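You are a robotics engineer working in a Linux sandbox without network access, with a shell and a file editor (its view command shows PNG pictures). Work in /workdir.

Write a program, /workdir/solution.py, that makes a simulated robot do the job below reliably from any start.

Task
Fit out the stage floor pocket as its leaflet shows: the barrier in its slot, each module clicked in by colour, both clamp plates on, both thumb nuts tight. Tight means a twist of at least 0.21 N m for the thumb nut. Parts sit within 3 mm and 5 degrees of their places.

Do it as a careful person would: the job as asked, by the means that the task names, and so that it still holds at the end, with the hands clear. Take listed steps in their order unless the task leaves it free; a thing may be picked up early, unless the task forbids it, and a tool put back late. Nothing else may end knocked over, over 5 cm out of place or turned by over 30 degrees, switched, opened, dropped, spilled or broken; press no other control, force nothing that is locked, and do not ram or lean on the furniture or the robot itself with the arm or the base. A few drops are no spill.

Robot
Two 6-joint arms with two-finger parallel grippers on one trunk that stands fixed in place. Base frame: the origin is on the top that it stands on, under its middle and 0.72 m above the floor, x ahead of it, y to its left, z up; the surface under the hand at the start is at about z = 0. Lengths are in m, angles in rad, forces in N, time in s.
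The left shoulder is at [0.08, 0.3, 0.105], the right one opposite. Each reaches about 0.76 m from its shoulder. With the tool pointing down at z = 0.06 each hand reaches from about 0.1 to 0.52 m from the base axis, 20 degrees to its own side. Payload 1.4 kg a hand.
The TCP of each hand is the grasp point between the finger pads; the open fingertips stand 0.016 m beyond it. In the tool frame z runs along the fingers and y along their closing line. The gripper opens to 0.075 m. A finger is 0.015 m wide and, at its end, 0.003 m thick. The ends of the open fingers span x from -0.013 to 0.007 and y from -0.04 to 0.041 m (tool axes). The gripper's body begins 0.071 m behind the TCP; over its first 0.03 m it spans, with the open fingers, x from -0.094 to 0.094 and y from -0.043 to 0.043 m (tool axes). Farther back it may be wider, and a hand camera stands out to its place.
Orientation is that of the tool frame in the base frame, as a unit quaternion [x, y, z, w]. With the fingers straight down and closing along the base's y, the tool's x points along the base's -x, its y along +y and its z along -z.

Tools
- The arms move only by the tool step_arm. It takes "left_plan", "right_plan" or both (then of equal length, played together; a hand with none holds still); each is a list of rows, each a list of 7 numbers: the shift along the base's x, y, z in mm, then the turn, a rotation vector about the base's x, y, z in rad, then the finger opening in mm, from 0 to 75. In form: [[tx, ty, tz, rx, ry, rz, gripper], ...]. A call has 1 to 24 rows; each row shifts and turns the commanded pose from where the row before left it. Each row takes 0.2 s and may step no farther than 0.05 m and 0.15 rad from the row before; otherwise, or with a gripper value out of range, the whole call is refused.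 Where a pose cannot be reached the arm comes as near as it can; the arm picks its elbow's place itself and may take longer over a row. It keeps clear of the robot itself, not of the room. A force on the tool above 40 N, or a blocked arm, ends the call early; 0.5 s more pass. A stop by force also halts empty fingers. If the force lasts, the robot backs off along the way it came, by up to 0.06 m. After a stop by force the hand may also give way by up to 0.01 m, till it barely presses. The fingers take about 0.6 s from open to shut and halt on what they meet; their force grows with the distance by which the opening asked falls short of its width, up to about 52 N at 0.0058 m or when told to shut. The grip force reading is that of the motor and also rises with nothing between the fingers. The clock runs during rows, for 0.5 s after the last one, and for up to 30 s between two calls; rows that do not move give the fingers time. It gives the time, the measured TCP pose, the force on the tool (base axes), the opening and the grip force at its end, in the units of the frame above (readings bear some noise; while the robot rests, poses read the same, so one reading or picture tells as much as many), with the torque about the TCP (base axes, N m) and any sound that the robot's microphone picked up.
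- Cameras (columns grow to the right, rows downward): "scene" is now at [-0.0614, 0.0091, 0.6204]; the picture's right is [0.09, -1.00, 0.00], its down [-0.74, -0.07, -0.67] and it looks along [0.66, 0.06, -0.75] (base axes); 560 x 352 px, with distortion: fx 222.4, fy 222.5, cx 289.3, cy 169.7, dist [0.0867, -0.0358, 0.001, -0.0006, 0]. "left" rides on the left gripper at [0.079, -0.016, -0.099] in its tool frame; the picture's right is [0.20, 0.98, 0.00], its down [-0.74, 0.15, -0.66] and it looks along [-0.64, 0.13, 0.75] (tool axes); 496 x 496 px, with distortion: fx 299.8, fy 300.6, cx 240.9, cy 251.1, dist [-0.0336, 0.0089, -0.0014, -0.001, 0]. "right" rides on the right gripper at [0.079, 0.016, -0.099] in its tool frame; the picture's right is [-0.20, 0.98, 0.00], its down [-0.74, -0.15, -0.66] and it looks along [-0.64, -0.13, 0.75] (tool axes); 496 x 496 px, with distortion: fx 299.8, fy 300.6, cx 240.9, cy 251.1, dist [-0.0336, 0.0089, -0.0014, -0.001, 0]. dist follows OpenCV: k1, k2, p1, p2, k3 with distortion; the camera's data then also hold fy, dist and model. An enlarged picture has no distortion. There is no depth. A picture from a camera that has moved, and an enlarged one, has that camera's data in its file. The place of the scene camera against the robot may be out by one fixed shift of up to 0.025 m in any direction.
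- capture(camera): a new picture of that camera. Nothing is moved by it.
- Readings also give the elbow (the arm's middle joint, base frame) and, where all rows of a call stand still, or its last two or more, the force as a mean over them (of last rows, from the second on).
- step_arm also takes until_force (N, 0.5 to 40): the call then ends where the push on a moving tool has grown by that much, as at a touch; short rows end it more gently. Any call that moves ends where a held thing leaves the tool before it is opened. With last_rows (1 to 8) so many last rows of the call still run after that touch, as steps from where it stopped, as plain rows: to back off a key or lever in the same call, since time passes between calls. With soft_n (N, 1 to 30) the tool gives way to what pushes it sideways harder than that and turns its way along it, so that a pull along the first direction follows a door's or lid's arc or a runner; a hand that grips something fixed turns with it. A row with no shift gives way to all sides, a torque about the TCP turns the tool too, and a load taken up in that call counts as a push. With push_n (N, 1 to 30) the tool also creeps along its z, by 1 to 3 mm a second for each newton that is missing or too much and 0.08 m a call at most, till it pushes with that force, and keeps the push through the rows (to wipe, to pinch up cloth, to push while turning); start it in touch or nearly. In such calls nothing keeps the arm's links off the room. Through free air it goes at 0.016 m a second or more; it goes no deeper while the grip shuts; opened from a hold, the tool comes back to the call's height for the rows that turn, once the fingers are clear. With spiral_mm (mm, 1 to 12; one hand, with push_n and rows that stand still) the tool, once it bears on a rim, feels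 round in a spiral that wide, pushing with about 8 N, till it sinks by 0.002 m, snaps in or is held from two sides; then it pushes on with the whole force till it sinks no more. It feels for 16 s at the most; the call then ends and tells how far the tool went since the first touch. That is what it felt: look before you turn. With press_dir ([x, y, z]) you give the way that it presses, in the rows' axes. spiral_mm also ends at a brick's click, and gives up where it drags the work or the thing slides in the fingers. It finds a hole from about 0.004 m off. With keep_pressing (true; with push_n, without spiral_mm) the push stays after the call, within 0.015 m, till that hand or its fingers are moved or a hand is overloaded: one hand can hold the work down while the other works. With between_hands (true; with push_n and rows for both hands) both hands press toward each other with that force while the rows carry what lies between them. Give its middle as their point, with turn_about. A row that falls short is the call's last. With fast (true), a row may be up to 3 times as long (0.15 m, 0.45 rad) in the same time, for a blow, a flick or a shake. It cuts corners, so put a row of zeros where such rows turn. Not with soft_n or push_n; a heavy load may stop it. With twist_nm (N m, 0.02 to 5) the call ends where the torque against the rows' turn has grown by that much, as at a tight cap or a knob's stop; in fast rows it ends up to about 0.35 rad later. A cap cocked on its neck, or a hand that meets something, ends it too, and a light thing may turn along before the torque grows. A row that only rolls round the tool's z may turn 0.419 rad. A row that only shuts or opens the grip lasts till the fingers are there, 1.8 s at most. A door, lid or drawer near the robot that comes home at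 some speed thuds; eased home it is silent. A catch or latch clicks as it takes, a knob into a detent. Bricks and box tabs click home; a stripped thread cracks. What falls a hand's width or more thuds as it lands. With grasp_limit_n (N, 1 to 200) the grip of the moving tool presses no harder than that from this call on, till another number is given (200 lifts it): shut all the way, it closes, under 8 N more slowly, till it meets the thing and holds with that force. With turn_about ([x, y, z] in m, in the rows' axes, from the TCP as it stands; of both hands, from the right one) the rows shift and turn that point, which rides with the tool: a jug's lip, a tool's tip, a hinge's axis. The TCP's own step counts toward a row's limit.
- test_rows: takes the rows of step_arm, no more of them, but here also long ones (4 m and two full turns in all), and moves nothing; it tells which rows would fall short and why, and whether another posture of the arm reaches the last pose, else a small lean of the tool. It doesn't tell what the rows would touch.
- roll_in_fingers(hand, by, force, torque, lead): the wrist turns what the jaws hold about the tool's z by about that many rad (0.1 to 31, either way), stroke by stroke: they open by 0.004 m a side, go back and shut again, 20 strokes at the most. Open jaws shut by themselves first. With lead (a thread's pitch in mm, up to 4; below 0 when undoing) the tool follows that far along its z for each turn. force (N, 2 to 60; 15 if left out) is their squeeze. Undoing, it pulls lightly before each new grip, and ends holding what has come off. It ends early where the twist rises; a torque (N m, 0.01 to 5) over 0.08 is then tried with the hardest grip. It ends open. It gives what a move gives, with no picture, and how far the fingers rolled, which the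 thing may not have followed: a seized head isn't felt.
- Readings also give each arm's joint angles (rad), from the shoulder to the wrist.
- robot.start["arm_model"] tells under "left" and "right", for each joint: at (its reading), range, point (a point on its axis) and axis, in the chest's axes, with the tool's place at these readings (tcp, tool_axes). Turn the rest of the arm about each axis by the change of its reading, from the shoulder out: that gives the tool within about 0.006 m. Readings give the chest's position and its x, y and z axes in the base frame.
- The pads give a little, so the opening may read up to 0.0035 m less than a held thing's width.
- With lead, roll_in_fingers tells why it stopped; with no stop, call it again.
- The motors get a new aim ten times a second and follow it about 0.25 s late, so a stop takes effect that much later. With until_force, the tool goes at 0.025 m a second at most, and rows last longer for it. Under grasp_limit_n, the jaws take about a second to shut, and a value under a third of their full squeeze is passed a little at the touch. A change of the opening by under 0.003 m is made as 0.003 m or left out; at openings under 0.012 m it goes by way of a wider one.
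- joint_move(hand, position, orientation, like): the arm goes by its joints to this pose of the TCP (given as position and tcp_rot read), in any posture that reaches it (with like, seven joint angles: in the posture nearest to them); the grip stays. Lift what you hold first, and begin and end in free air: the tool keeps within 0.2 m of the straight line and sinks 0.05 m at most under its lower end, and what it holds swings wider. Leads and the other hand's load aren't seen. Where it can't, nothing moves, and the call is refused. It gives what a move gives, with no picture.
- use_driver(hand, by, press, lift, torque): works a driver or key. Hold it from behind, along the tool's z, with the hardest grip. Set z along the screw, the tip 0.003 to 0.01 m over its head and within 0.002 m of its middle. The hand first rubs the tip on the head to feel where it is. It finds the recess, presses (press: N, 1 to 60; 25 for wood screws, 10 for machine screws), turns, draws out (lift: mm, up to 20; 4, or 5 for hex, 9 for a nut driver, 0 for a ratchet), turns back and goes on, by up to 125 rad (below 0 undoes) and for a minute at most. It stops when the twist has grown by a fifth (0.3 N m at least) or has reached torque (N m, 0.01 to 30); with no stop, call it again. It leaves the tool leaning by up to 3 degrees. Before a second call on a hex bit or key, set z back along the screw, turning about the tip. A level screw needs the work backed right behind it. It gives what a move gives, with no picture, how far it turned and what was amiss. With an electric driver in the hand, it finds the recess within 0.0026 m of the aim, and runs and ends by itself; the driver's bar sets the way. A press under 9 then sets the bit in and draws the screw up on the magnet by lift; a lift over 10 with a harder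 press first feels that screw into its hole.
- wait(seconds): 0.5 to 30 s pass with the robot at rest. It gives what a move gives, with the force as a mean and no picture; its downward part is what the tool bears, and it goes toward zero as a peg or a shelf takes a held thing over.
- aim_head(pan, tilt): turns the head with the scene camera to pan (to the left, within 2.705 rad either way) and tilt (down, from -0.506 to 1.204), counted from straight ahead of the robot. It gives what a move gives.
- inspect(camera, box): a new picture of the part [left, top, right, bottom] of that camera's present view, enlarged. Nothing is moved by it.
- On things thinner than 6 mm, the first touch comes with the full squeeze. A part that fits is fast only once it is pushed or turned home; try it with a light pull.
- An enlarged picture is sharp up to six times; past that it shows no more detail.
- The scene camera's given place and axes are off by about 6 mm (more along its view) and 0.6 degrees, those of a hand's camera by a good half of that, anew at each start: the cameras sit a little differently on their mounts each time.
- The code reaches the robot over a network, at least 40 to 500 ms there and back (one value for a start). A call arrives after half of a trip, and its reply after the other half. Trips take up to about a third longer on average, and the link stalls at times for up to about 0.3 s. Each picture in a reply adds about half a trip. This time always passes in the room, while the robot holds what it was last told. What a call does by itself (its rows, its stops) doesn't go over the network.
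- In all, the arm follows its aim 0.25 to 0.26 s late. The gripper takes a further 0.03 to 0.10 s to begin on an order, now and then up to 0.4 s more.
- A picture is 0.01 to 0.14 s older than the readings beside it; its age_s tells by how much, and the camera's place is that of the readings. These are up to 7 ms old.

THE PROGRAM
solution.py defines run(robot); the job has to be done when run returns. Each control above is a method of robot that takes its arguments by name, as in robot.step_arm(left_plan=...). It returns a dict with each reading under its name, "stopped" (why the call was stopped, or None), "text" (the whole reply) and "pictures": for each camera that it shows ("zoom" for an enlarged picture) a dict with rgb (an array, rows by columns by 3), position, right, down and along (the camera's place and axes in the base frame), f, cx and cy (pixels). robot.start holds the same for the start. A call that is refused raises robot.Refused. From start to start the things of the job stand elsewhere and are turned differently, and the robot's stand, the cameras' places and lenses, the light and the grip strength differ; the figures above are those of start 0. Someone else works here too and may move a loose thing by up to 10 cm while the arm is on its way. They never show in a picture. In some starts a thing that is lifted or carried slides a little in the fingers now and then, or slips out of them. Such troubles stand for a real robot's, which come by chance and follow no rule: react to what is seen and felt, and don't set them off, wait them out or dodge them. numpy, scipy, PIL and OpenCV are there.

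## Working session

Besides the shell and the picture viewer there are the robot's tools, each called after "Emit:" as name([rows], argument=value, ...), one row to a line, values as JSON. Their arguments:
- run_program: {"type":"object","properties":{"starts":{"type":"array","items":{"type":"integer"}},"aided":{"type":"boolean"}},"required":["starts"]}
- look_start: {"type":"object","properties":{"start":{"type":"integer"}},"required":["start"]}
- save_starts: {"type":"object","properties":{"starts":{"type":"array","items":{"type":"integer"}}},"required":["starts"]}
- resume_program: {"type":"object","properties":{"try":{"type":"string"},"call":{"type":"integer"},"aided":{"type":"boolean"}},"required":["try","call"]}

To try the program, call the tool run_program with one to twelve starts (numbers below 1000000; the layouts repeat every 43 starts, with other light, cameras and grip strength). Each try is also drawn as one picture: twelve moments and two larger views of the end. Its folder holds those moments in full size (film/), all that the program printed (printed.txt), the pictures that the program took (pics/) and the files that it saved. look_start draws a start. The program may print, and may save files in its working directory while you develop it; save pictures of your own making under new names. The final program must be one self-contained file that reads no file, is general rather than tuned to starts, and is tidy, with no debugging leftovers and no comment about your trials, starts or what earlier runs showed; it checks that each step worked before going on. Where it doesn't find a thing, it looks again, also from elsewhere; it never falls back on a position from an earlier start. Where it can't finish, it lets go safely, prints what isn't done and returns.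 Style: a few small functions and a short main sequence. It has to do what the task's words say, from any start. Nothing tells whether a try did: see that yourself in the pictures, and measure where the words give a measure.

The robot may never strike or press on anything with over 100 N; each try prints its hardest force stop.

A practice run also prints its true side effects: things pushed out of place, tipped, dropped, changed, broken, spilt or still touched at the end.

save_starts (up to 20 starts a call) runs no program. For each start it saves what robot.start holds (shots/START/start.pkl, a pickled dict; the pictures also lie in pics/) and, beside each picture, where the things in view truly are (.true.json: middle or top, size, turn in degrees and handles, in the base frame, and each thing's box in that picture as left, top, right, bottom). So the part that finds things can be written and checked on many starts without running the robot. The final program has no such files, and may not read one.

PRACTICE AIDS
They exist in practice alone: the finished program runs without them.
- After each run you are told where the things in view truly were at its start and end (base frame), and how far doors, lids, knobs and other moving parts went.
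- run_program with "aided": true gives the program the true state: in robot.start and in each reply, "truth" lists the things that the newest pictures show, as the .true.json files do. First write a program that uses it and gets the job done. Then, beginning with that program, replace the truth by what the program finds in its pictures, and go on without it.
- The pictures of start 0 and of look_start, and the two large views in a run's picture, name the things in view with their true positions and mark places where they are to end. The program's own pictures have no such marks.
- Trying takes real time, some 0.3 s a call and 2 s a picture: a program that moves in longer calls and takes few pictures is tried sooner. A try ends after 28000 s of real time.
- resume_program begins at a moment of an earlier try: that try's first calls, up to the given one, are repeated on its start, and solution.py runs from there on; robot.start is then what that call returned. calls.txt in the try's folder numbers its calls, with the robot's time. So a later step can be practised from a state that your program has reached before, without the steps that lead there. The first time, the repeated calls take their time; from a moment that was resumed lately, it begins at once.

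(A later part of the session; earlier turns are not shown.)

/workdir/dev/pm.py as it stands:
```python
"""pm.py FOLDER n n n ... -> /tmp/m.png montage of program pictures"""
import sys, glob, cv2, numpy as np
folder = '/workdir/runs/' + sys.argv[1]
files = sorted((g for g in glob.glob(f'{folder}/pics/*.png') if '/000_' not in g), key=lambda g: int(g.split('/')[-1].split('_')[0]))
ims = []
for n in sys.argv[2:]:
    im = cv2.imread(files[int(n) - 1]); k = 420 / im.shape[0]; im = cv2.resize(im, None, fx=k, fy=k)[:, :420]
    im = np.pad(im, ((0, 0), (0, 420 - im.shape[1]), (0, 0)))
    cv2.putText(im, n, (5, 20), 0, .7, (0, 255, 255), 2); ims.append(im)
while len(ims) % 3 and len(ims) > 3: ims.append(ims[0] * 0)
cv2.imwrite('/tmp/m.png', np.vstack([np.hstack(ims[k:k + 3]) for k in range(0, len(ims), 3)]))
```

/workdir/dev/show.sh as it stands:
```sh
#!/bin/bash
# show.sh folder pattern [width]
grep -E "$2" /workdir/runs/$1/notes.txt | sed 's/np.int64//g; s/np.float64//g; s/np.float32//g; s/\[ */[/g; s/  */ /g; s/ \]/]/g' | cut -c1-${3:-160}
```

View /tmp/m.png

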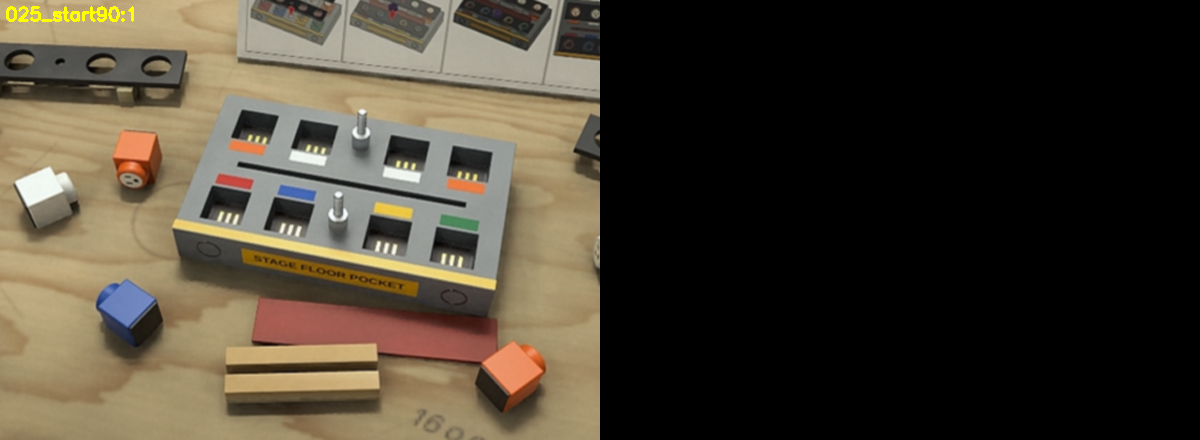

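```bash
cd /workdir; python3 dev/pm.py 025_start90 36 37 38 39 40 41; dev/show.sh 025_start90 "." 220 | sed -n '/^116 /,/^144 /p'
```

```text
116 p36 232s pocket right 0.8984595 200 [1.2 0.46 -1.57 0.21 -0.48 -0.24]
116 p36 232s askew red barrier [0.24] [-28.4 -93.4 1.3 82.3 3.2 7.2]
116 p36 232s look 0.7808219 73 0.24674049 [0.17, 0.24]
116 p36 232s spot red barrier 0.50 0.78167707 73 [5.34 1.68 -1.43 0.11 -1.04 1.18] [-15.2 -91.2 0.6 89.9 4.8 6.5]
118 p37 241s pocket right 0.9449832 139 [1.7 0.65 -1.45 0.49 -0.98 0.16]
118 p37 241s askew red barrier [0.35] [-21.2 -92.2 -1.7 85.9 1.8 8.7]
118 p37 241s look 0.7586207 87 0.33946785 [0.3, 0.35]
118 p37 241s spot red barrier 0.50 0.80898875 89 [2.95 1.51 1.7 0.31 -2.6 -0.3] [-18. -91.4 3.7 90. 3.4 7.5]
119 p37 252s at grip [1.71 -2.48 3.24 -0.41 -0.24 -0.8] True
121 p37 255s closed 40.00 42.00 50.90 [-0.88 -1.89 -3.57 0.28 -0.07 0.27]
123 p38 257s grasp red barrier 0.6902745 0.7470272 70 40.00 [-0.38 0.4 -1.78 -0.11 1.17 -0.19] [1.73 0.51 -2.88 0.15 3.01 0.33]
125 p38 257s route right 20 900 250
128 p39 269s grasp red barrier 0.75742066 0.8143883 70 40.00 [0.04 -0. 0.12 -0.01 0.01 -0.01] [-2.54 -0.03 1.08 0.27 1.51 0.25]
128 p39 269s plan red barrier 2 0:3 [0. 0. 24. 0. 0. 180.]
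129 p39 269s route left 20 900 0
132 p40 278s pocket left 0.84292126 649 [0.13 -0.68 0.57 0.05 0.17 0.19]
132 p40 278s look 0.58916897 136 -0.07000823 []
132 p40 278s TROUBLE the red barrier is not where it was seen
135 p40 282s route left 20 900 0
139 p40 290s route right 20 900 250
142 p41 302s grasp red barrier 0.6488198 0.7240017 70 40.00 [-0. -0.05 0.01 -0.01 0. -0.04] [0.6 -0.16 0.06 -0.15 -0. -0.36]
143 p41 306s laid [2.72 -1.43 2.7 0.15 -0.36 -1.1]
153 p41 316s route right 20 900 150
156 p42 328s follow 0.93743163 0.9385989 [-0.8 0.6 0. 0. 0. -0.]
167 p52 331s head view 9 0.96307737 808 [8.66 -2.55 16.06 0.12 0.71 0.]
167 p52 331s moved? red barrier 1.00 0.64383626 25.40
167 p52 331s moved? blue module 1.00 0.8243549 0.83
167 p52 331s moved? green module 1.00 0.9405546 2.44
167 p52 331s moved? orange module 1.00 0.94810796 0.68
167 p52 331s moved? orange module 1.00 0.89409435 0.50
167 p52 331s moved? red module 1.00 1.0405837 0.18
167 p52 331s moved? yellow module 0.90 0.7830119 0.59
167 p52 331s moved? purple nut 1.00 1.1378589 0.15
167 p52 331s moved? purple nut 1.00 1.119272 0.16
167 p52 331s moved? white module 1.00 1.0370908 0.34
167 p52 331s moved? white module 1.00 0.9402802 0.33
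167 p52 331s moved? dark plate 1.00 1.0877106 0.81
167 p52 331s moved? dark plate 1.00 1.0064056 1.29
167 p52 331s found red barrier 0.8325051 [2.5 -115. 0. -0. -0. 8.3]
167 p52 331s plan red barrier 4 0:7 [0. 0. 24. 0. 0. 0.]
168 p52 331s route left 20 900 0
171 p53 347s pocket left 0.903481 479 [0.08 0.37 0.25 0.11 0.31 0.26]
171 p53 347s look 0.30430862 81 0.030458093 [1.18]
171 p53 347s spot red barrier 1.1848855 0.7731156 185 [10.23 30.66 -7.59 89.12 11.23 -1.04] [12.7 -84.3 -7.6 89.7 4.7 5.5]
172 p53 347s drag red barrier left [15.1 -105.2 21. 0. 180. 0.] [90. -0. 0.]
174 p53 347s route left 20 900 90
176 p54 356s pocket left 0.91400164 320 [0.16 0.6 -0.18 -0.03 0.3 0.13]
176 p54 356s look 0.82498556 122 1.1089648 []
176 p54 356s spot red barrier 1.1089648 0.8163219 121 [4.29 -4.04 0.68 0.2 -2.02 -0.29] [17. -88.3 2.7 90. 3.3 6.5]
181 p54 371s dragged [-0.42 -7.46 -6.12 -1.76 -0.07 -0.27] [-7.21 -2.38 2.4]
187 p54 376s route left 20 900 120
190 p55 387s follow 0.92647725 0.9264041 [-0.8 0.6 0. 0. 0. 0.]
201 p65 390s head view 9 0.9695739 808 [8.86 -2.56 15.93 0.13 0.72 0.01]
201 p65 390s moved? blue module 1.00 0.8197672 0.84
201 p65 390s moved? green module 1.00 0.93165004 2.42
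201 p65 390s moved? orange module 1.00 0.93939674 0.47
201 p65 390s moved? orange module 1.00 0.8833105 1.21
201 p65 390s moved? red module 1.00 1.0409579 0.21
201 p65 390s moved? yellow module 0.89 0.7805785 0.59
201 p65 390s moved? purple nut 1.00 1.1273646 0.22
201 p65 390s moved? purple nut 1.00 1.1183317 0.12
201 p65 390s moved? white module 1.00 1.0372657 0.27
201 p65 390s moved? white module 1.00 0.9378849 0.31
201 p65 390s moved? dark plate 1.00 1.0892885 0.69
201 p65 390s moved? dark plate 1.00 1.0008029 1.24
201 p65 390s found red barrier 1.0076439 [45.2 -92.1 2. 89.9 5.7 5.7]
201 p65 390s TROUBLE no hand gets at the red barrier
201 p65 390s TROUBLE no hand gets at the red barrier
201 p65 390s TROUBLE no hand gets at the red barrier
202 p66 390s follow 0.92239374 0.922405 [-0.8 0.6 0. 0. 0. 0.]
213 p76 410s head view 9 0.9721918 808 [8.73 -2.56 15.95 0.13 0.71 0.01]
213 p76 410s moved? red barrier 1.00 0.99024296 2.25
213 p76 410s moved? blue module 1.00 0.8292325 0.82
213 p76 410s moved? green module 1.00 0.9417567 2.38
213 p76 410s moved? orange module 1.00 0.95129085 0.48
213 p76 410s moved? orange module 1.00 0.8824649 1.21
213 p76 410s moved? red module 1.00 1.0432167 0.23
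213 p76 410s moved? yellow module 0.90 0.790583 0.63
213 p76 410s moved? purple nut 1.00 1.1587878 0.19
213 p76 410s moved? purple nut 1.00 1.1183236 0.14
213 p76 410s moved? white module 1.00 1.0469811 0.30
213 p76 410s moved? white module 1.00 0.94305265 0.32
213 p76 410s moved? dark plate 1.00 1.0936236 0.76
213 p76 410s moved? dark plate 1.00 1.0047617 1.31
213 p76 410s TROUBLE no hand gets at the red barrier
213 p76 410s TROUBLE no hand gets at the red barrier
213 p76 410s TROUBLE no hand gets at the red barrier
214 p77 410s follow 0.9235305 0.92474645 [-0.8 0.6 0. 0. 0. 0.]
225 p87 431s head view 9 0.9678989 808 [8.76 -2.57 15.94 0.13 0.72 0.01]
225 p87 431s moved? red barrier 1.00 1.004895 2.22
225 p87 431s moved? blue module 1.00 0.81457555 0.85
225 p87 431s moved? green module 1.00 0.93215984 2.44
225 p87 431s moved? orange module 1.00 0.9579928 0.49
225 p87 431s moved? orange module 1.00 0.88351685 1.21
225 p87 431s moved? red module 1.00 1.0540526 0.21
225 p87 431s moved? yellow module 0.90 0.78655475 0.53
225 p87 431s moved? purple nut 1.00 1.169714 0.21
225 p87 431s moved? purple nut 1.00 1.1189082 0.11
225 p87 431s moved? white module 1.00 1.0494266 0.30
225 p87 431s moved? white module 1.00 0.9499985 0.34
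225 p87 431s moved? dark plate 1.00 1.0900943 0.77
225 p87 431s moved? dark plate 1.00 1.006957 1.28
225 p87 431s TROUBLE no hand gets at the red barrier
225 p87 431s TROUBLE no hand gets at the red barrier
225 p87 431s IMPASSE the red barrier could not be fitted
225 p87 431s CHECKPOINT 1
226 p87 431s plan orange module 107 0:84 0:51 0:7 [-217. -140. 17. 69.3 -69.3 -69.3]
227 p87 431s route left 20 900 0
230 p88 454s pocket left 0.88554215 166 [-1.32 0.99 -0.26 0.25 -0.52 -0.04]
230 p88 454s look 0.902496 158 0.9022221 [0.91]
230 p88 454s spot orange module 0.9022221 0.90234953 158 [-0.33 0.27 -0.21 0.39 0.54 0.2] [-204.4 26.2 16.8 90.3 5.9 5.1]
232 p89 458s look 0.8625 160 0.8552313 [0.86]
232 p89 458s spot orange module 0.8552313 0.8805031 159 [-2.01 -0.4 -0.82 -0.14 -0.68 -0.28] [-206.2 25.6 16.2 89.7 4.7 5.8]
233 p89 462s at grip [1.32 -0.51 -0.6 -0.16 -0.04 0.41] False
234 p89 464s closed 33.20 34.00 51.00 [1.13 -0.16 -1.36 -0.06 -0.08 0.33]
236 p90 466s grasp orange module 0.86885244 0.93442625 122 33.20 [-0.06 -0.51 -0.27 -0.07 -0.11 0.15] [0.09 -0.76 -0.48 -0.58 -0.06 0.43]
238 p90 466s route left 20 900 90
241 p91 474s grasp orange module 0.8835577 0.8672295 122 33.20 [-0.06 0.01 0.04 -0. -0.01 0.01] [-0.16 -0.23 0.17 -0.04 -0.11 0.44]
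242 p91 478s laid [1.1 -3.09 0.8 -0.52 -0.71 -0.17]
245 p91 483s plan orange module 27 0:52 0:7 [-340. -120. 0. 0. 0. 150.]
248 p91 483s route left 20 900 120
251 p92 493s look 0.90510947 137 0.8446629 [0.9]
251 p92 493s spot orange module 0.8446629 0.9009901 101 [1.29 -2.03 -0.63 -0.97 0.9 -0.57] [-215.2 -145.1 16.4 67.6 -69.5 -69.4]
253 p93 496s look 0.8074074 135 0.7786584 [0.8]
253 p93 496s spot orange module 0.7786584 0.82561946 134 [-0.4 -0.33 0.27 0.06 0.48 -0.41] [-216.9 -143.7 17.3 68.5 -69.6 -70.3]
254 p93 500s at grip [0.08 -1.2 -1.05 -0.4 -0.05 0.21] False
255 p93 501s closed 33.20 34.00 50.60 [0.77 -1.71 -1.9 -0.38 0.03 0.1]
257 p94 504s grasp orange module 0.83168316 0.848 101 33.20 [-0.61 -0.42 -0.24 0.15 0.1 0.] [-1.02 -0.54 -0.01 0.67 -0.92 0.41]
258 p94 504s route left 20 900 0
261 p95 512s grasp orange module 0.8217822 0.8888889 101 33.20 [0.01 -0.07 -0.05 0.01 0.02 -0.] [1.27 -0.29 -0.93 -0.03 2.68 -0.39]
262 p95 516s laid [2.43 -0.82 -0.75 1.17 -0.73 -0.]
265 p95 521s plan orange module 2 0:7 [-98. 46. 24. -0. -0. -90.]
268 p95 521s route left 20 900 120
270 p96 527s look 0.9467456 169 0.8246563 [0.82]
270 p96 527s spot orange module 0.8246563 0.9408284 169 [0.29 2.35 1.44 -0.31 0.94 0.01] [-337.9 -118.7 1.4 1.1 0.7 150.]
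272 p97 531s look 0.9041916 167 0.7908295 [0.79]
272 p97 531s spot orange module 0.7908295 0.8982036 167 [0.01 -0.29 -0.45 -0.31 -0.13 0.24] [-338.2 -121.4 -0.5 -0.3 0.4 150.2]
273 p97 534s at grip [0.95 0.59 0.26 -0.1 0.02 0.04] False
274 p97 537s closed 33.20 34.00 51.10 [0.68 0.91 -0.08 -0.16 0.41 0.14]
276 p98 539s grasp orange module 0.8939394 0.90909094 132 33.20 [-0.05 -0.45 -0.01 0.08 -0.08 -0.05] [-0.02 -0.49 -0.08 0.13 -0.12 -0.19]
278 p98 539s route left 20 900 90
281 p99 549s pocket left 0.9322034 295 [-0.87 0.06 1.42 0.2 -0.21 -0.02]
281 p99 549s grasp orange module 0.9002218 0.93173814 132 33.20 [0.15 -0.01 0.03 0. 0.03 -0.] [0.35 0.2 -0.22 -0.32 0.06 -0.46]
281 p99 549s sight [-92.6 47. 69.8 -0.8 0.6 -89.9] true [-92. 47. 92. -0. 1.]
283 p100 552s pocket left 0.9257951 283 [1.84 -0.74 -0.63 -0.33 -0.02 -0.14]
283 p100 552s grasp orange module 0.82575756 0.9104478 132 33.20 [0.19 0.02 0.01 0. 0.03 0.] [0.55 -0.34 -0.74 0.29 -0.12 -0.44]
283 p100 552s sight [-97. 44.6 52.1 -0.8 -0.5 -89.9] true [-97. 45. 75. -0. 1.]
285 p101 555s pocket left 0.90039843 251 [0.25 -0.6 1.1 0.27 0.01 -0.02]
285 p101 555s sight [-97.7 46.2 36. -0.4 -0.6 -90.] true [-98. 46. 58. -1. 1.]
285 p101 555s putt 0 0 [0.27 0.19 -7.5] [0. 0. 0.] [0.3 1.15 0.]
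287 p101 560s pressed 12 [-1.3 -2. 17.2] [-0.17 -1.26 0.57 -0.12 0.07 -0.1]
291 p101 566s DONE orange module [-98. 46. 47. -1. 0.]
291 p101 566s CHECKPOINT 2
294 p101 566s plan white module 82 0:55 0:51 0:13 [-260.1 -88.5 17. 80.9 -46.7 -46.7]
297 p101 566s route left 20 900 120
300 p102 578s pocket left 0.8464323 151 [0.35 2.35 1.1 0.08 -0.47 -0.14]
300 p102 578s look 0.9432408 125 0.8190061 [0.82]
300 p102 578s spot white module 0.8190061 0.9363156 125 [-1.09 -0.48 0.44 0.46 -1.21 0.68] [-283.3 -70.1 17.4 41.3 99.2 100.9]
302 p103 582s look 0.8178526 122 0.6516425 [0.65]
302 p103 582s spot white module 0.6516425 0.8134412 122 [1.84 0.5 -0.62 0.59 -0.37 0.26] [-280.2 -69.3 16.4 42. 99.9 101.2]
303 p103 586s at grip [0.37 -0.32 -2.47 -0.01 -0.11 -0.34] False
304 p103 588s closed 33.20 34.00 51.30 [0.57 -0.02 -2.6 0.08 -0.11 -0.]
306 p104 590s grasp white module 0.60409373 0.81020576 106 33.20 [-1.81 -0.48 0.04 0.05 -0.18 -0.03] [-1.76 -0.74 -0.16 -0.86 -0.23 -0.27]
307 p104 590s route left 20 900 0
310 p105 599s grasp white module 0.82320833 0.8523873 100 33.20 [-0.09 0.06 0.05 -0. 0. 0.] [-0.48 0.22 0.47 0.33 0.51 0.04]
311 p105 603s laid [-1.74 -4.04 -0.34 -1.38 0.18 0.25]
315 p105 608s plan white module 16 0:51 0:8 [-260. -40. 0. 0. 0. 120.]
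317 p105 608s route left 20 900 90
319 p106 613s look 0.8365279 143 0.8176489 [0.77]
319 p106 613s spot white module 0.8176489 0.8181818 143 [-1.04 -2.25 0.64 -1.1 -0.48 0.2] [-262.5 -94.3 17.6 80.3 -47.1 -45.5]
321 p107 617s look 0.9225404 141 0.89372176 [0.89]
321 p107 617s spot white module 0.89372176 0.92531854 142 [1.07 -0.79 0.57 -0.39 -0.28 -0.51] [-260.4 -92.8 17.6 80.7 -47.1 -46.4]
322 p107 620s at grip [-0.22 -0.01 2.59 -0.13 -0.51 0.14] False
324 p107 624s closed 33.20 34.00 50.70 [-2.32 2.14 0.57 1.08 0.57 -0.22]
326 p108 626s grasp white module 0.7965337 0.85394585 103 33.20 [0.2 -0.52 0.77 0. -0.03 -0.11] [0.45 -0.53 1.06 -0.19 1.21 -0.5]
327 p108 626s route left 20 900 0
330 p109 635s grasp white module 0.8373825 0.9479167 105 33.20 [-0.05 0.02 0.08 -0. 0. 0.] [0.22 0.31 0.4 -0.51 1.69 -0.29]
331 p109 639s laid [0.44 -2.41 -1.2 0.16 -0.33 -0.13]
334 p109 644s plan white module 2 0:13 [-42. 46. 24. 0. 0. 0.]
337 p109 644s route left 20 900 120
340 p110 653s look 0.81780595 120 0.74593174 [0.75]
340 p110 653s spot white module 0.74593174 0.8474207 120 [1.01 2.72 -2.54 -0.81 0.74 -1.77] [-258.5 -40.1 -2.5 0.3 1.3 118.1]
342 p111 657s look 0.90909094 143 0.7842851 [0.77]
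342 p111 657s spot white module 0.7842851 0.89915967 119 [0.23 -0.94 2.9 1.47 0.82 1.1] [-259.2 -43.8 2.9 1.8 -1. 119.2]
343 p111 661s at grip [-0.99 -1.29 -1.89 -0.52 0.21 -0.06] False
344 p111 663s closed 33.20 34.00 50.90 [-0.91 -0.77 -1.89 -0.37 0.21 0.16]
346 p112 665s grasp white module 0.7870508 0.813055 104 33.20 [0.01 -0.72 -0.31 0.05 -0.1 -0.17] [0.06 -0.7 0.46 0.58 2.34 -0.17]
350 p112 665s route left 20 900 150
353 p113 674s pocket left 0.92433536 489 [0.41 0.56 -0.16 -0.17 0.14 0.21]
353 p113 674s grasp white module 0.7692308 0.78609246 104 33.20 [-0.1 0.04 -0.1 0.01 -0.05 -0.] [0.06 -0.22 -1.05 0.2 -0.75 -0.24]
353 p113 674s sight [-36.3 44. 73.5 0.6 0.7 0.] true [-35. 44. 96. 0. 2.]
355 p114 677s pocket left 0.8810691 499 [1.64 -0.06 -0.16 -0.05 -0.04 -0.24]
355 p114 677s grasp white module 0.7580131 0.8269231 104 33.20 [-0.09 0.01 -0.09 0.01 -0.04 -0.] [0.27 -0.25 -1.44 -0.07 -0.74 -0.21]
355 p114 677s sight [-40.4 45.7 52.2 -0.2 -0.5 -0.] true [-40. 46. 75. -1. 1.]
357 p115 680s pocket left 0.85055465 457 [-0.13 -0.12 0.29 -0.05 -0.31 0.03]
357 p115 680s sight [-42.5 46. 32. -0.5 0.1 0.] true [-42. 46. 55. 0. 2.]
357 p115 680s putt 0 0 [-0.48 0.02 -11.48] [0. 0. 0.] [0.46 1.1 0.]
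359 p115 685s pressed 12 [0.1 1.1 17.3] [1.59 -1.36 0.73 0.05 -0.12 -0.28]
363 p115 692s DONE white module [-42. 46. 47. 0. 1.]
363 p115 692s CHECKPOINT 3
363 p115 692s plan white module 83 1:84 0:88 0:9 [271.5 -20.1 17. 87.8 -23.5 -23.5]
366 p115 692s route left 20 900 120
369 p115 702s route right 20 900 0
372 p116 710s look 0.9319989 111 0.81803125 [0.84]
372 p116 710s spot white module 0.81803125 0.9252728 111 [-1.02 -1.71 -1.41 -0.03 -0.91 0.44] [261.7 3.9 15.6 75.5 -60.3 -59.1]
374 p117 714s look 0.9331503 112 0.81326157 [0.82]
374 p117 714s spot white module 0.81326157 0.8828307 136 [2.08 0.48 0.47 -0.36 -0.7 0.02] [264.8 6.3 17.5 75.1 -60.3 -59.]
375 p117 718s at grip [0.35 -0.68 -0.86 0.02 -0. 0.28] False
376 p117 720s closed 33.20 34.00 50.90 [0.63 -0.18 -1.27 0.1 0.14 0.17]
378 p118 722s grasp white module 0.82978725 0.82978725 94 33.20 [-0.19 0.61 0.82 -0.08 0.4 0.07] [-0.12 0.7 0.88 -0.24 0.62 -0.02]
379 p118 722s route right 20 900 0
381 p119 726s grasp white module 0.84816337 0.86599964 94 33.20 [0.05 0.02 0.04 -0. 0. 0.] [0.25 0.02 0.9 -0.32 3.32 0.12]
382 p119 730s laid [0.89 -2.99 -1.69 -0.24 0.31 0.47]
385 p119 735s plan white module 25 0:88 0:9 [-280. -100. 0. 0. 0. 120.]
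386 p119 735s route right 20 900 0
389 p119 744s route left 20 900 0
392 p120 755s look 0.8589765 143 0.5909444 [0.6]
392 p120 755s spot white module 0.5909444 0.8508283 143 [3.07 0.13 3.08 0.53 -1.18 -0.57] [275.2 -23. 20.1 88.5 -24.5 -22.9]
394 p121 759s look 0.8553785 135 0.5604156 [0.55]
394 p121 759s spot white module 0.5604156 0.840487 135 [-1.07 2.66 -0.61 -0.15 0.07 0.26] [271.2 -20.6 16.4 87.6 -23.4 -23.4]
< truncated lines 221-678 >
...43s DONE dark plate [0. 46. 64. 0. 0.]
1001 p279 1843s CHECKPOINT 10
1001 p279 1843s plan dark plate 2 0:2 [0. -46. 60. 0. 0. 180.]
1002 p279 1843s route left 20 900 0
1005 p280 1853s look 0.948697 196 0.87886226 []
1005 p280 1853s spot dark plate 0.87886226 0.953799 196 [-2.96 -1.94 -1.61 -0.07 0.66 0.4] [-323.6 104.2 14.4 -0. 0.7 9.7]
1007 p281 1856s look 0.97819096 195 0.8337945 []
1007 p281 1856s spot dark plate 0.8337945 0.97823066 195 [-0.18 0.14 0.88 -0.04 -0.27 -0.11] [-320.8 106.3 16.9 -0.1 -0.3 9.6]
1008 p281 1858s at grip [-0.1 2. 5.06 0.79 -0. 0.25] False
1010 p281 1861s closed 47.70 48.00 50.60 [-0.79 -0.72 -5.38 -0.64 -0.11 0.01]
1012 p282 1864s grasp dark plate 0.9374379 0.9389361 171 47.70 [-0.4 -0.4 0.8 0.18 -0.05 0.17] [-0.33 -0.45 0.67 0.9 0.01 0.17]
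1016 p282 1864s route left 20 900 150
1017 p282 1868s DROP dark plate [-323.6 102.2 52.9 -1.4 0.6 9.4]
1017 p282 1868s reply left dev drop ['held thing left (dev)']
1017 p282 1868s TROUBLE the dark plate has slipped out of the fingers
1021 p282 1873s route left 20 900 0
1023 p283 1879s follow 0.87512374 0.877215 [-0.7 0.2 -0. -0. -0. -0.]
1034 p293 1882s head view 9 0.90483105 1526 [11.95 -4.58 11.64 0.47 0.89 0.21]
1034 p293 1882s moved? red barrier 0.99 1.0328257 1.67
1034 p293 1882s moved? purple nut 1.00 1.1680536 0.40
1034 p293 1882s moved? purple nut 1.00 1.1121008 0.96
1034 p293 1882s found dark plate 1.0475392 [-329. 118.2 0. 0. 0. 8.7]
1034 p293 1882s plan dark plate 36 0:14 [0. -46. 60. 0. 0. 180.]
1035 p293 1882s route left 20 900 0
1037 p294 1895s askew dark plate [0.72] [-325.2 108.5 15.2 -0.1 0.6 7.6]
1037 p294 1895s look 0.9896373 193 0.723011 [0.72]
1037 p294 1895s spot dark plate 0.723011 0.9896373 193 [3.91 -9.65 15.31 -0.02 0.59 -1.16] [-325.1 108.6 15.3 0. 0.6 7.6]
1037 p294 1895s plan dark plate 2 0:4 [0. -46. 60. 0. 0. 180.]
1038 p294 1895s route left 20 900 0
1040 p295 1913s askew dark plate [0.5] [-325.2 108. 15.9 0.2 0.6 7.5]
1040 p295 1913s look 0.98365283 187 0.50148314 [0.31, 0.5]
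1040 p295 1913s spot dark plate 0.50148314 0.9834592 187 [-0.16 -0.62 -0.04 0.09 0.62 -0.08] [-325.2 108. 16. 0.1 0.6 7.5]
1042 p296 1935s askew dark plate [0.14] [-251. 118.9 17. 4. 0.4 7.2]
1042 p296 1935s look 0.97760457 195 0.59295917 [0.09, 0.14]
1042 p296 1935s spot dark plate 0.59295917 0.9776218 195 [2.37 0.96 -0.4 0.05 0.05 -0.34] [-322.7 109.6 15.6 0.1 0. 7.2]
1043 p296 1953s at grip [-0.13 1.28 4.5 0.36 0.06 -0.07] False
1045 p296 1956s closed 47.40 48.00 51.30 [0.99 -0.98 -3.06 -0.14 -0.32 -0.16]
1047 p297 1958s grasp dark plate 0.9680321 0.9673341 188 47.40 [0.42 -0.37 0.36 -0.04 0.16 -0.21] [0.45 -0.37 0.33 0.05 0.17 -0.25]
1051 p297 1958s route left 20 900 150
1054 p298 1970s pocket left 0.8155191 279 [0.29 -0.69 0.7 0.21 0.38 0.41]
1054 p298 1970s grasp dark plate 0.95372367 0.96638846 188 47.40 [-0.02 0.02 0.14 0.01 -0.04 0.01] [-0.09 0.04 0.24 0.15 -0.07 -0.04]
1054 p298 1970s sight [-4.4 -51.1 111.5 -2.1 -3.6 -179.6] true [-4. -51. 116. 0. 3.]
1056 p299 1973s pocket left 0.86318165 263 [0.44 -0.41 0.7 0. 0.27 0.25]
1056 p299 1973s grasp dark plate 0.94962 0.9496132 188 47.40 [0.02 -0.01 0.03 -0. -0.01 -0.01] [0.03 -0.01 0.01 0.15 -0. -0.09]
1056 p299 1973s sight [0.3 -44.2 95.6 0.2 -0.5 180.] true [-0. -44. 100. 0. 0.]
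1058 p300 1976s pocket left 0.8262948 251 [-0.47 0.28 0.4 0.04 -0.15 -0.06]
1058 p300 1976s sight [1. -47.5 77.8 -0.2 0.1 179.6] true [1. -47. 82. -1. 0.]
1058 p300 1976s putt 0 0 [1.02 -1.5 -8.2] [0. 0. 0.] [0.66 0.96 0.]
1060 p301 1980s pocket left 0.8185926 388 [1.15 1.11 -0.74 -0.16 -0.36 -0.71]
1060 p301 1980s sight [-0.6 -46.2 59.9 0. -0.3 179.4] true [-1. -46. 64. -1. 0.]
1064 p302 1986s pocket left 0.80454713 463 [-0.71 -0.22 0.47 -0.14 0.19 0.23]
1064 p302 1986s seated dark plate 0.9261745 0.9266667 149 [-0.87 -0.46 0.55 -0.02 -0.06 -0.47] 1.96
1064 p302 1986s DONE dark plate [-1. -46. 64. -1. 0.]
1064 p302 1986s CHECKPOINT 11
1071 p302 1986s plan purple nut 34 0:23 [0. 46. 67. 0. 0. -30.]
1072 p302 1986s route left 20 900 0
1075 p303 1996s pocket left 0.79665637 311 [-0.77 2.23 -4.67 0.18 0.81 -0.01]
1075 p303 1996s look 0.93457943 107 1.0278901 []
1075 p303 1996s spot purple nut 1.0278901 0.93457943 107 [-0.38 0.89 -0.52 -0.44 -0.13 -1.27] [254.5 -193.2 -0.5 -0.4 -0.1 2.6]
1077 p304 1999s pocket left 0.7834454 166 [-0.64 1.71 -1.09 -0.08 0.05 0.02]
1077 p304 1999s look 0.94419 107 1.0158856 []
1077 p304 1999s spot purple nut 1.0158856 0.9261508 108 [-0.65 2.73 -2.14 0.94 -0.23 0.14] [254.3 -191.4 -2.1 0.9 -0.3 2.8]
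1078 p304 2002s at grip [-0.9 3.47 -5.83 0.04 0.76 0.15] False
1079 p304 2003s closed 29.80 27.73 51.50 [-0.39 3.88 -5.82 0.2 0.66 0.04]
1081 p305 2006s grasp purple nut 0.6776417 0.82204944 106 29.80 [-1.47 -0.46 -0.25 0.03 -0.14 -0.03] [-1.58 -0.41 0.1 -0.35 2.76 -0.27]
1084 p305 2006s route left 20 900 120
1086 p306 2012s pocket left 0.80514234 666 [2.05 -0.28 0.36 0.1 0.37 0.14]
1086 p306 2012s grasp purple nut 0.8679245 0.8679245 106 29.80 [0.01 0.02 -0. 0. -0.01 -0.] [-0.19 0.06 0.19 0.21 -0.34 -0.24]
1086 p306 2012s sight [3.2 47.1 113.5 -0.1 -0.3 -29.5] true [3. 47. 123. -30. 2.]
1088 p307 2015s pocket left 0.76785827 645 [0.87 -0.48 0.18 -0.06 -0.07 -0.08]
1088 p307 2015s grasp purple nut 0.8490566 0.8952381 106 29.80 [0. 0. -0. 0. -0. -0.] [-0.25 -0.07 0.27 0.54 -0.34 -0.15]
1088 p307 2015s sight [0.5 43.5 95.2 -0.2 0.1 -30.4] true [1. 44. 104. -31. 2.]
1090 p308 2018s pocket left 0.75943387 570 [-0.42 0.66 -0.33 -0.11 0.03 -0.15]
1090 p308 2018s sight [-0.1 45.9 74.4 -0.2 -0.1 -30.3] true [0. 46. 84. -31. 0.]
1090 p308 2018s putt 0 0 [-0.14 -0.13 -11.6] [0. 0. 0.] [0.55 1.04 0.]
1094 p308 2025s CHECKPOINT onstud
1094 p308 2025s stroke left 7.81 25 -0.99
1098 p308 2025s route left 20 900 150
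1101 p309 2034s pocket left 0.8149315 723 [0.58 -1.51 1.27 -0.08 -0.17 -0.09]
1106 p309 2047s turn 0 178.46 False 29.80 [0.3 -1.1 -1.3 -0.1] [0.7 -2.1 -2.3] 0.10 [3. 3. 5.]
1115 p309 2068s turn 1 179.87 False 29.80 [-0.1 -0.9 -0.6 1.1] [1.9 -3.1 -0.9] 0.06 [2. 3. -1.]
1121 p309 2085s turn 2 176.48 False 29.80 [-0.4 -0.9 -0.4 -0.6] [1.4 -2.7 -0.9] 0.09 [3. 3. 0.]
1128 p309 2103s turn 3 178.28 False 29.80 [-0. -0.8 -1.8 1.5] [1. -2.6 -1.9] 0.06 [4. 6. 1.]
1135 p309 2123s turn 4 177.96 False 29.80 [1.2 -1.3 -0.4 1.4] [0.7 -2.3 -0.7] 0.04 [3. 4. 0.]
1142 p309 2141s turn 5 178.30 False 29.80 [0.8 -1.4 0.7 1.6] [0.3 -1.9 0.3] 0.08 [3. 3. 2.]
1149 p309 2159s turn 6 178.21 False 29.50 [-0.2 -0.5 -0.5 1.5] [1.2 -2.3 -1.1] 0.08 [3. 2. 3.]
1156 p309 2177s turn 7 179.61 False 29.10 [-1.1 -0.1 -0.5 1.6] [1.7 -2.9 -0.6] 0.11 [2. 5. 0.]
1164 p309 2196s turn 8 178.22 False 29.50 [0.4 -0.9 0.5 1.4] [1.1 -2.5 -0.1] 0.08 [4. 5. 2.]
1164 p309 2196s BREAK stroke 
1164 p309 2196s TROUBLE with nut 1605.38
1165 p309 2197s reply left None ['left hand out of reach, approached as far as the arm can: row 2 (row 2: joint 4 at its end (1 is at the shoulder); short by 0.003 m and 0.035 rad)']
1169 p309 2202s route left 20 900 0
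1172 p310 2211s follow 0.86183983 0.86583686 [-0.6 0.4 -0. 0. 0. -0.]
1173 p311 2211s head view 1 0.88452744 1523 [-0.9 1.61 2.36 -0.2 -0.07 -0.03]
1173 p311 2211s on stud 1.11
1173 p311 2211s stroke left 13.11 17 -0.99
1177 p311 2211s route left 20 900 150
1180 p312 2224s pocket left 0.87927884 735 [-0.76 0.55 0.42 -0.43 -0.01 0.18]
1184 p312 2233s turn 0 118.90 False 29.80 [1.1 -0.5 0.4 0.6] [-1.2 -3.2 0.7] 0.10 [1. 2. 0.]
1191 p312 2248s turn 1 119.09 False 29.80 [-0.2 -0.8 -0.4 1.9] [0.5 -1.1 -0.2] 0.08 [-1. -3. -2.]
1197 p312 2263s turn 2 118.30 False 29.50 [-1.5 -0.2 -0.7 1.] [0.7 -0.9 -0.5] 0.06 [-3. -4. -4.]
1203 p312 2277s turn 3 118.05 False 29.50 [0. -0.7 0.8 1.4] [0.5 -1.5 1.4] 0.11 [-3. -5. -5.]
1209 p312 2292s reply left stopped in row 17 (left hand): the torque grew by the amount asked; the commanded pose is now the measured one ['stopped in row 17 (left hand): the torque grew by the amount asked; the commande
1209 p312 2292s turn 4 108.52 True 28.80 [-0.2 -0.7 0.2 1.5] [0.3 -0.4 0.] -0.16 [1. -1. -1.]
1216 p312 2304s reply left stopped in row 4 (left hand): the torque grew by the amount asked; the commanded pose is now the measured one ['stopped in row 4 (left hand): the torque grew by the amount asked; the commanded 
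1216 p312 2304s turn 5 5.63 True 29.80 [1.2 -0.9 1.6 1.5] [3.8 -0.1 1.2] -0.48 [-0. -0. -0.]
1216 p312 2304s screwed 2193.88 True
1219 p312 2309s DONE purple nut [0. 46. 76. 44. 0.]
1219 p312 2309s CHECKPOINT 12
1219 p312 2309s plan purple nut 44 0:22 [0. -46. 67. 0. 0. 90.]
1220 p312 2309s route left 20 900 0
1223 p313 2319s look 0.8962264 106 0.9642291 []
1223 p313 2319s spot purple nut 0.9642291 0.9056604 106 [-3.71 -4.39 2.98 -0.38 0.34 -1.17] [-405.8 -50.9 3. -0.4 0.3 -21.]
1225 p314 2322s look 0.8359854 106 0.9067126 []
1225 p314 2322s spot purple nut 0.9067126 0.82660645 106 [-0.41 -0.97 -1.2 0.44 -0.28 0.63] [-402.5 -47.5 -1.2 0.5 -0.2 -20.3]
1226 p314 2324s at grip [1.59 -0.96 1.77 0.42 0.13 -0.23] False
1227 p314 2326s closed 29.80 27.73 50.80 [1.8 -1.09 1.57 0.42 0.12 -0.13]
1229 p315 2328s grasp purple nut 0.8316961 0.8568346 98 29.80 [-1.34 -0.56 1.4 0.04 -0.06 -0.01] [-1.36 -0.61 1.9 0.68 1.77 -0.19]
1231 p315 2328s route left 20 900 90
1234 p316 2339s pocket left 0.7801197 704 [-0.69 0.51 0.14 0.1 -0.08 0.29]
1234 p316 2339s grasp purple nut 0.740844 0.8556701 96 29.80 [0.01 0.01 0.04 -0. 0. 0.] [0.49 0.01 0.04 0.02 2.87 -0.44]
1234 p316 2339s sight [-5.7 -44.1 113.6 -2.8 -0.1 90.3] true [-7. -44. 122. 30. 0.]
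1236 p317 2342s pocket left 0.7527936 714 [-0.21 0.39 0.52 -0.51 0.07 -0.01]
1236 p317 2342s grasp purple nut 0.79295564 0.8134193 97 29.80 [0.02 -0.01 0.01 0. 0. -0.] [0.15 -0.03 -0.14 -0. 0.16 -0.03]
1236 p317 2342s sight [-2.2 -47.2 96.8 -0.5 0.7 90.2] true [-3. -47. 105. 30. 2.]
1238 p318 2345s pocket left 0.73913157 691 [-0.35 0.64 0.85 -0.15 -0.03 -0.]
1238 p318 2345s sight [-0.5 -45.8 87.3 0.3 -0.1 90.] true [-2. -46. 95. 30. 3.]
1238 p318 2345s putt 0 0 [-0.55 0.19 1.26] [0. 0. 0.] [0.66 0.96 0.]
1241 p319 2349s pocket left 0.7048863 695 [0.77 -2.31 -0.04 0.3 -0.13 -0.23]
1241 p319 2349s sight [10.8 -54.8 80.4 -2.2 -0.1 89.4] true [9. -54. 89. 29. 2.]
1241 p319 2349s putt 0 1 [10.78 -8.79 -5.62] [0. 0. 0.] [0.94 0.86 0.]
1244 p320 2353s pocket left 0.717652 745 [0.02 1.53 -0.58 0.06 0.12 0.12]
1244 p320 2353s grasp purple nut 0.8024666 0.8436393 97 29.80 [-0.01 0.01 -0.03 -0. -0.02 -0.] [-0.46 0.04 -0.06 -0.13 -2.19 0.24]
1244 p320 2353s sight [12.1 -52.7 95.9 -2.3 -0.5 89.3] true [11. -52. 104. 29. 2.]
1246 p321 2357s pocket left 0.73314047 685 [0.57 -1.03 1.17 -0.3 -0.06 -0.07]
1246 p321 2357s sight [-1.6 -49. 87.4 0.1 0.6 90.] true [-3. -49. 95. 30. 4.]
1246 p321 2357s putt 1 0 [-1.6 -2.95 1.37] [0. -0. 0.] [0.94 0.86 0.]
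1249 p322 2362s pocket left 0.73743564 678 [-0.17 0.39 -0.03 0.14 0.08 0.05]
1249 p322 2362s sight [-1. -48.7 87.3 -0.6 0.3 90.3] true [-2. -48. 95. 30. 3.]
1249 p322 2362s putt 1 1 [-0.99 -2.69 1.26] [0. -0. 0.] [1.74 2. 0.]
1252 p323 2367s pocket left 0.7475927 716 [-1.14 1.32 0.33 -0.05 -0.12 0.26]
1252 p323 2367s sight [-1.7 -43.7 87.4 0.6 -0.3 90.2] true [-3. -44. 96. 30. 4.]
1252 p323 2367s putt 1 2 [-1.72 2.25 1.38] [0. -0. 0.] [1.74 2. 0.]
1255 p324 2371s pocket left 0.74580353 730 [0.15 -0.07 -1.65 0.28 0.03 -0.11]
1255 p324 2371s grasp purple nut 0.82655805 0.81493765 97 29.80 [-0.05 -0.01 -0.05 0. -0.01 -0.] [-0.24 0.01 -0.14 -0.28 -1.2 -0.32]
1255 p324 2371s sight [-1.1 -43.1 95.4 0.7 -0.6 90.2] true [-2. -43. 104. 30. 4.]
1257 p325 2374s pocket left 0.7552748 700 [-0.38 0.46 0.75 -0.2 0.24 0.12]
1257 p325 2374s sight [-0.5 -47.2 87.1 -0.2 0.8 90.] true [-2. -47. 95. 30. 4.]
1257 p325 2374s putt 2 0 [-0.52 -1.2 1.15] [-0.5 0.04 0.] [1.74 2. 0.]
1260 p326 2378s pocket left 0.74506783 705 [0.86 -0.92 0.77 -0.34 -0.17 -0.38]
1260 p326 2378s sight [-0.3 -47.1 87.7 -0.5 0. 90.] true [-1. -47. 95. 30. 4.]
1260 p326 2378s putt 2 1 [-0.31 -1.08 1.71] [-0.5 0.04 0.] [1.75 2. 0.]
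1263 p327 2383s pocket left 0.7354777 705 [0.74 -0.84 0.48 0.08 -0.24 0.05]
1263 p327 2383s sight [-0.2 -46.9 87.4 -0.3 -0.1 90.] true [-1. -47. 95. 30. 4.]
1263 p327 2383s putt 2 2 [-0.18 -0.86 1.38] [-0.5 0.04 0.] [1.75 2. 0.]
1266 p328 2387s pocket left 0.76290184 720 [-0.53 0.99 -1.61 0.3 0.17 0.07]
1266 p328 2387s grasp purple nut 0.844441 0.8020833 97 29.80 [-0.02 0. -0.05 -0. -0.01 -0.] [-0.05 0. -0.32 -0.07 -0.92 -0.3]
1266 p328 2387s sight [0. -46.6 95.7 -0.2 -0.3 90.] true [-1. -47. 104. 30. 4.]
1268 p329 2390s pocket left 0.74064547 688 [-0.43 0.62 1.27 -0.31 0.02 0.17]
1268 p329 2390s sight [0. -46.1 87.3 0.2 0.4 90.] true [-1. -46. 95. 30. 4.]
1268 p329 2390s putt 3 0 [0.05 -0.06 1.3] [0.79 0.61 0.] [1.75 2. 0.]
1271 p330 2394s pocket left 0.74038625 663 [-0.72 -0.02 -1.05 0.22 0.14 0.01]
1271 p330 2394s sight [1.4 -46.7 76.4 -0.2 0.7 90.4] true [-0. -46. 85. 30. 5.]
1271 p330 2394s putt 3 1 [1.38 -0.71 -9.59] [0.79 0.61 0.] [2. 2. 0.]
1275 p330 2402s CHECKPOINT onstud
1275 p330 2402s stroke left 5.00 25 -1.00
1279 p330 2402s route left 20 900 150
1281 p331 2405s pocket left 0.7542774 813 [0.07 -0.78 0.4 -0.09 0.15 0.01]
1287 p331 2418s turn 0 178.58 False 29.80 [0.9 -1.4 -0.9 0.2] [-0.6 -0. -1.4] 0.10 [3. 1. 3.]
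1296 p331 2438s turn 1 179.26 False 29.80 [-0.4 -0.6 -0. 1.] [1.6 -1.4 -0.1] 0.09 [2. 1. 0.]
1304 p331 2458s turn 2 180.10 False 29.80 [0.5 -1.1 3.4 2.] [-1. 0.6 3.] 0.11 [3. -0. 3.]
1313 p331 2479s turn 3 179.70 False 29.80 [-0.4 -0.4 -1. 1.2] [1.3 -1.1 -1.1] 0.08 [3. 1. 1.]
1320 p331 2498s turn 4 176.35 False 29.80 [-0.7 -0.2 1.7 -0.6] [1.7 -1.2 1.3] 0.09 [2. 3. 3.]
1326 p331 2515s turn 5 176.80 False 29.50 [-0.3 -0.6 0.3 0.9] [1.5 -1. 0.2] 0.04 [2. 0. 1.]
1333 p331 2533s turn 6 178.70 False 29.10 [0.3 -0.5 0.9 1.5] [1.1 -1.3 0.4] 0.09 [2. 5. 6.]
1340 p331 2551s turn 7 178.43 False 29.10 [-0.4 -0.5 -0.4 1.1] [0.5 -0.5 -0.2] 0.10 [3. 2. 0.]
1348 p331 2571s turn 8 179.10 False 29.10 [-0.9 0. -1. 1.8] [2.4 -1.6 -1.] 0.14 [2. 2. 0.]
1354 p331 2589s turn 9 176.89 False 29.10 [0. -0.5 -1.2 0.6] [1.7 -1.3 -1.3] 0.10 [3. 3. 0.]
1361 p331 2607s turn 10 177.73 False 29.10 [-0.4 -0.6 1.3 1.5] [1.6 -1.2 0.9] 0.05 [3. 4. 2.]
1368 p331 2626s turn 11 177.99 False 29.50 [0.4 -0.7 -0.1 1.6] [0.7 -0.7 -0.2] 0.09 [3. 3. -0.]
1376 p331 2642s reply left stopped in row 7 (left hand): the torque grew by the amount asked; the commanded pose is now the measured one ['stopped in row 7 (left hand): the torque grew by the amount asked; the commanded 
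1376 p331 2642s turn 12 35.65 True 29.50 [-0.1 -0.5 0.4 0.4] [-0.2 -0.2 0.3] -0.24 [1. 2. 1.]
1385 p331 2655s reply left stopped in row 3 (left hand): the torque grew by the amount asked; the commanded pose is now the measured one ['stopped in row 3 (left hand): the torque grew by the amount asked; the commanded 
1385 p331 2655s turn 13 3.89 True 29.10 [0.8 -1.3 2.7 -0.3] [1.3 -1.5 2.5] -0.32 [1. 2. 2.]
1385 p331 2655s screwed 2179.17 True
1388 p331 2660s DONE purple nut [-0. -46. 76. 13. 0.]
1392 p331 2665s route left 20 900 0
```

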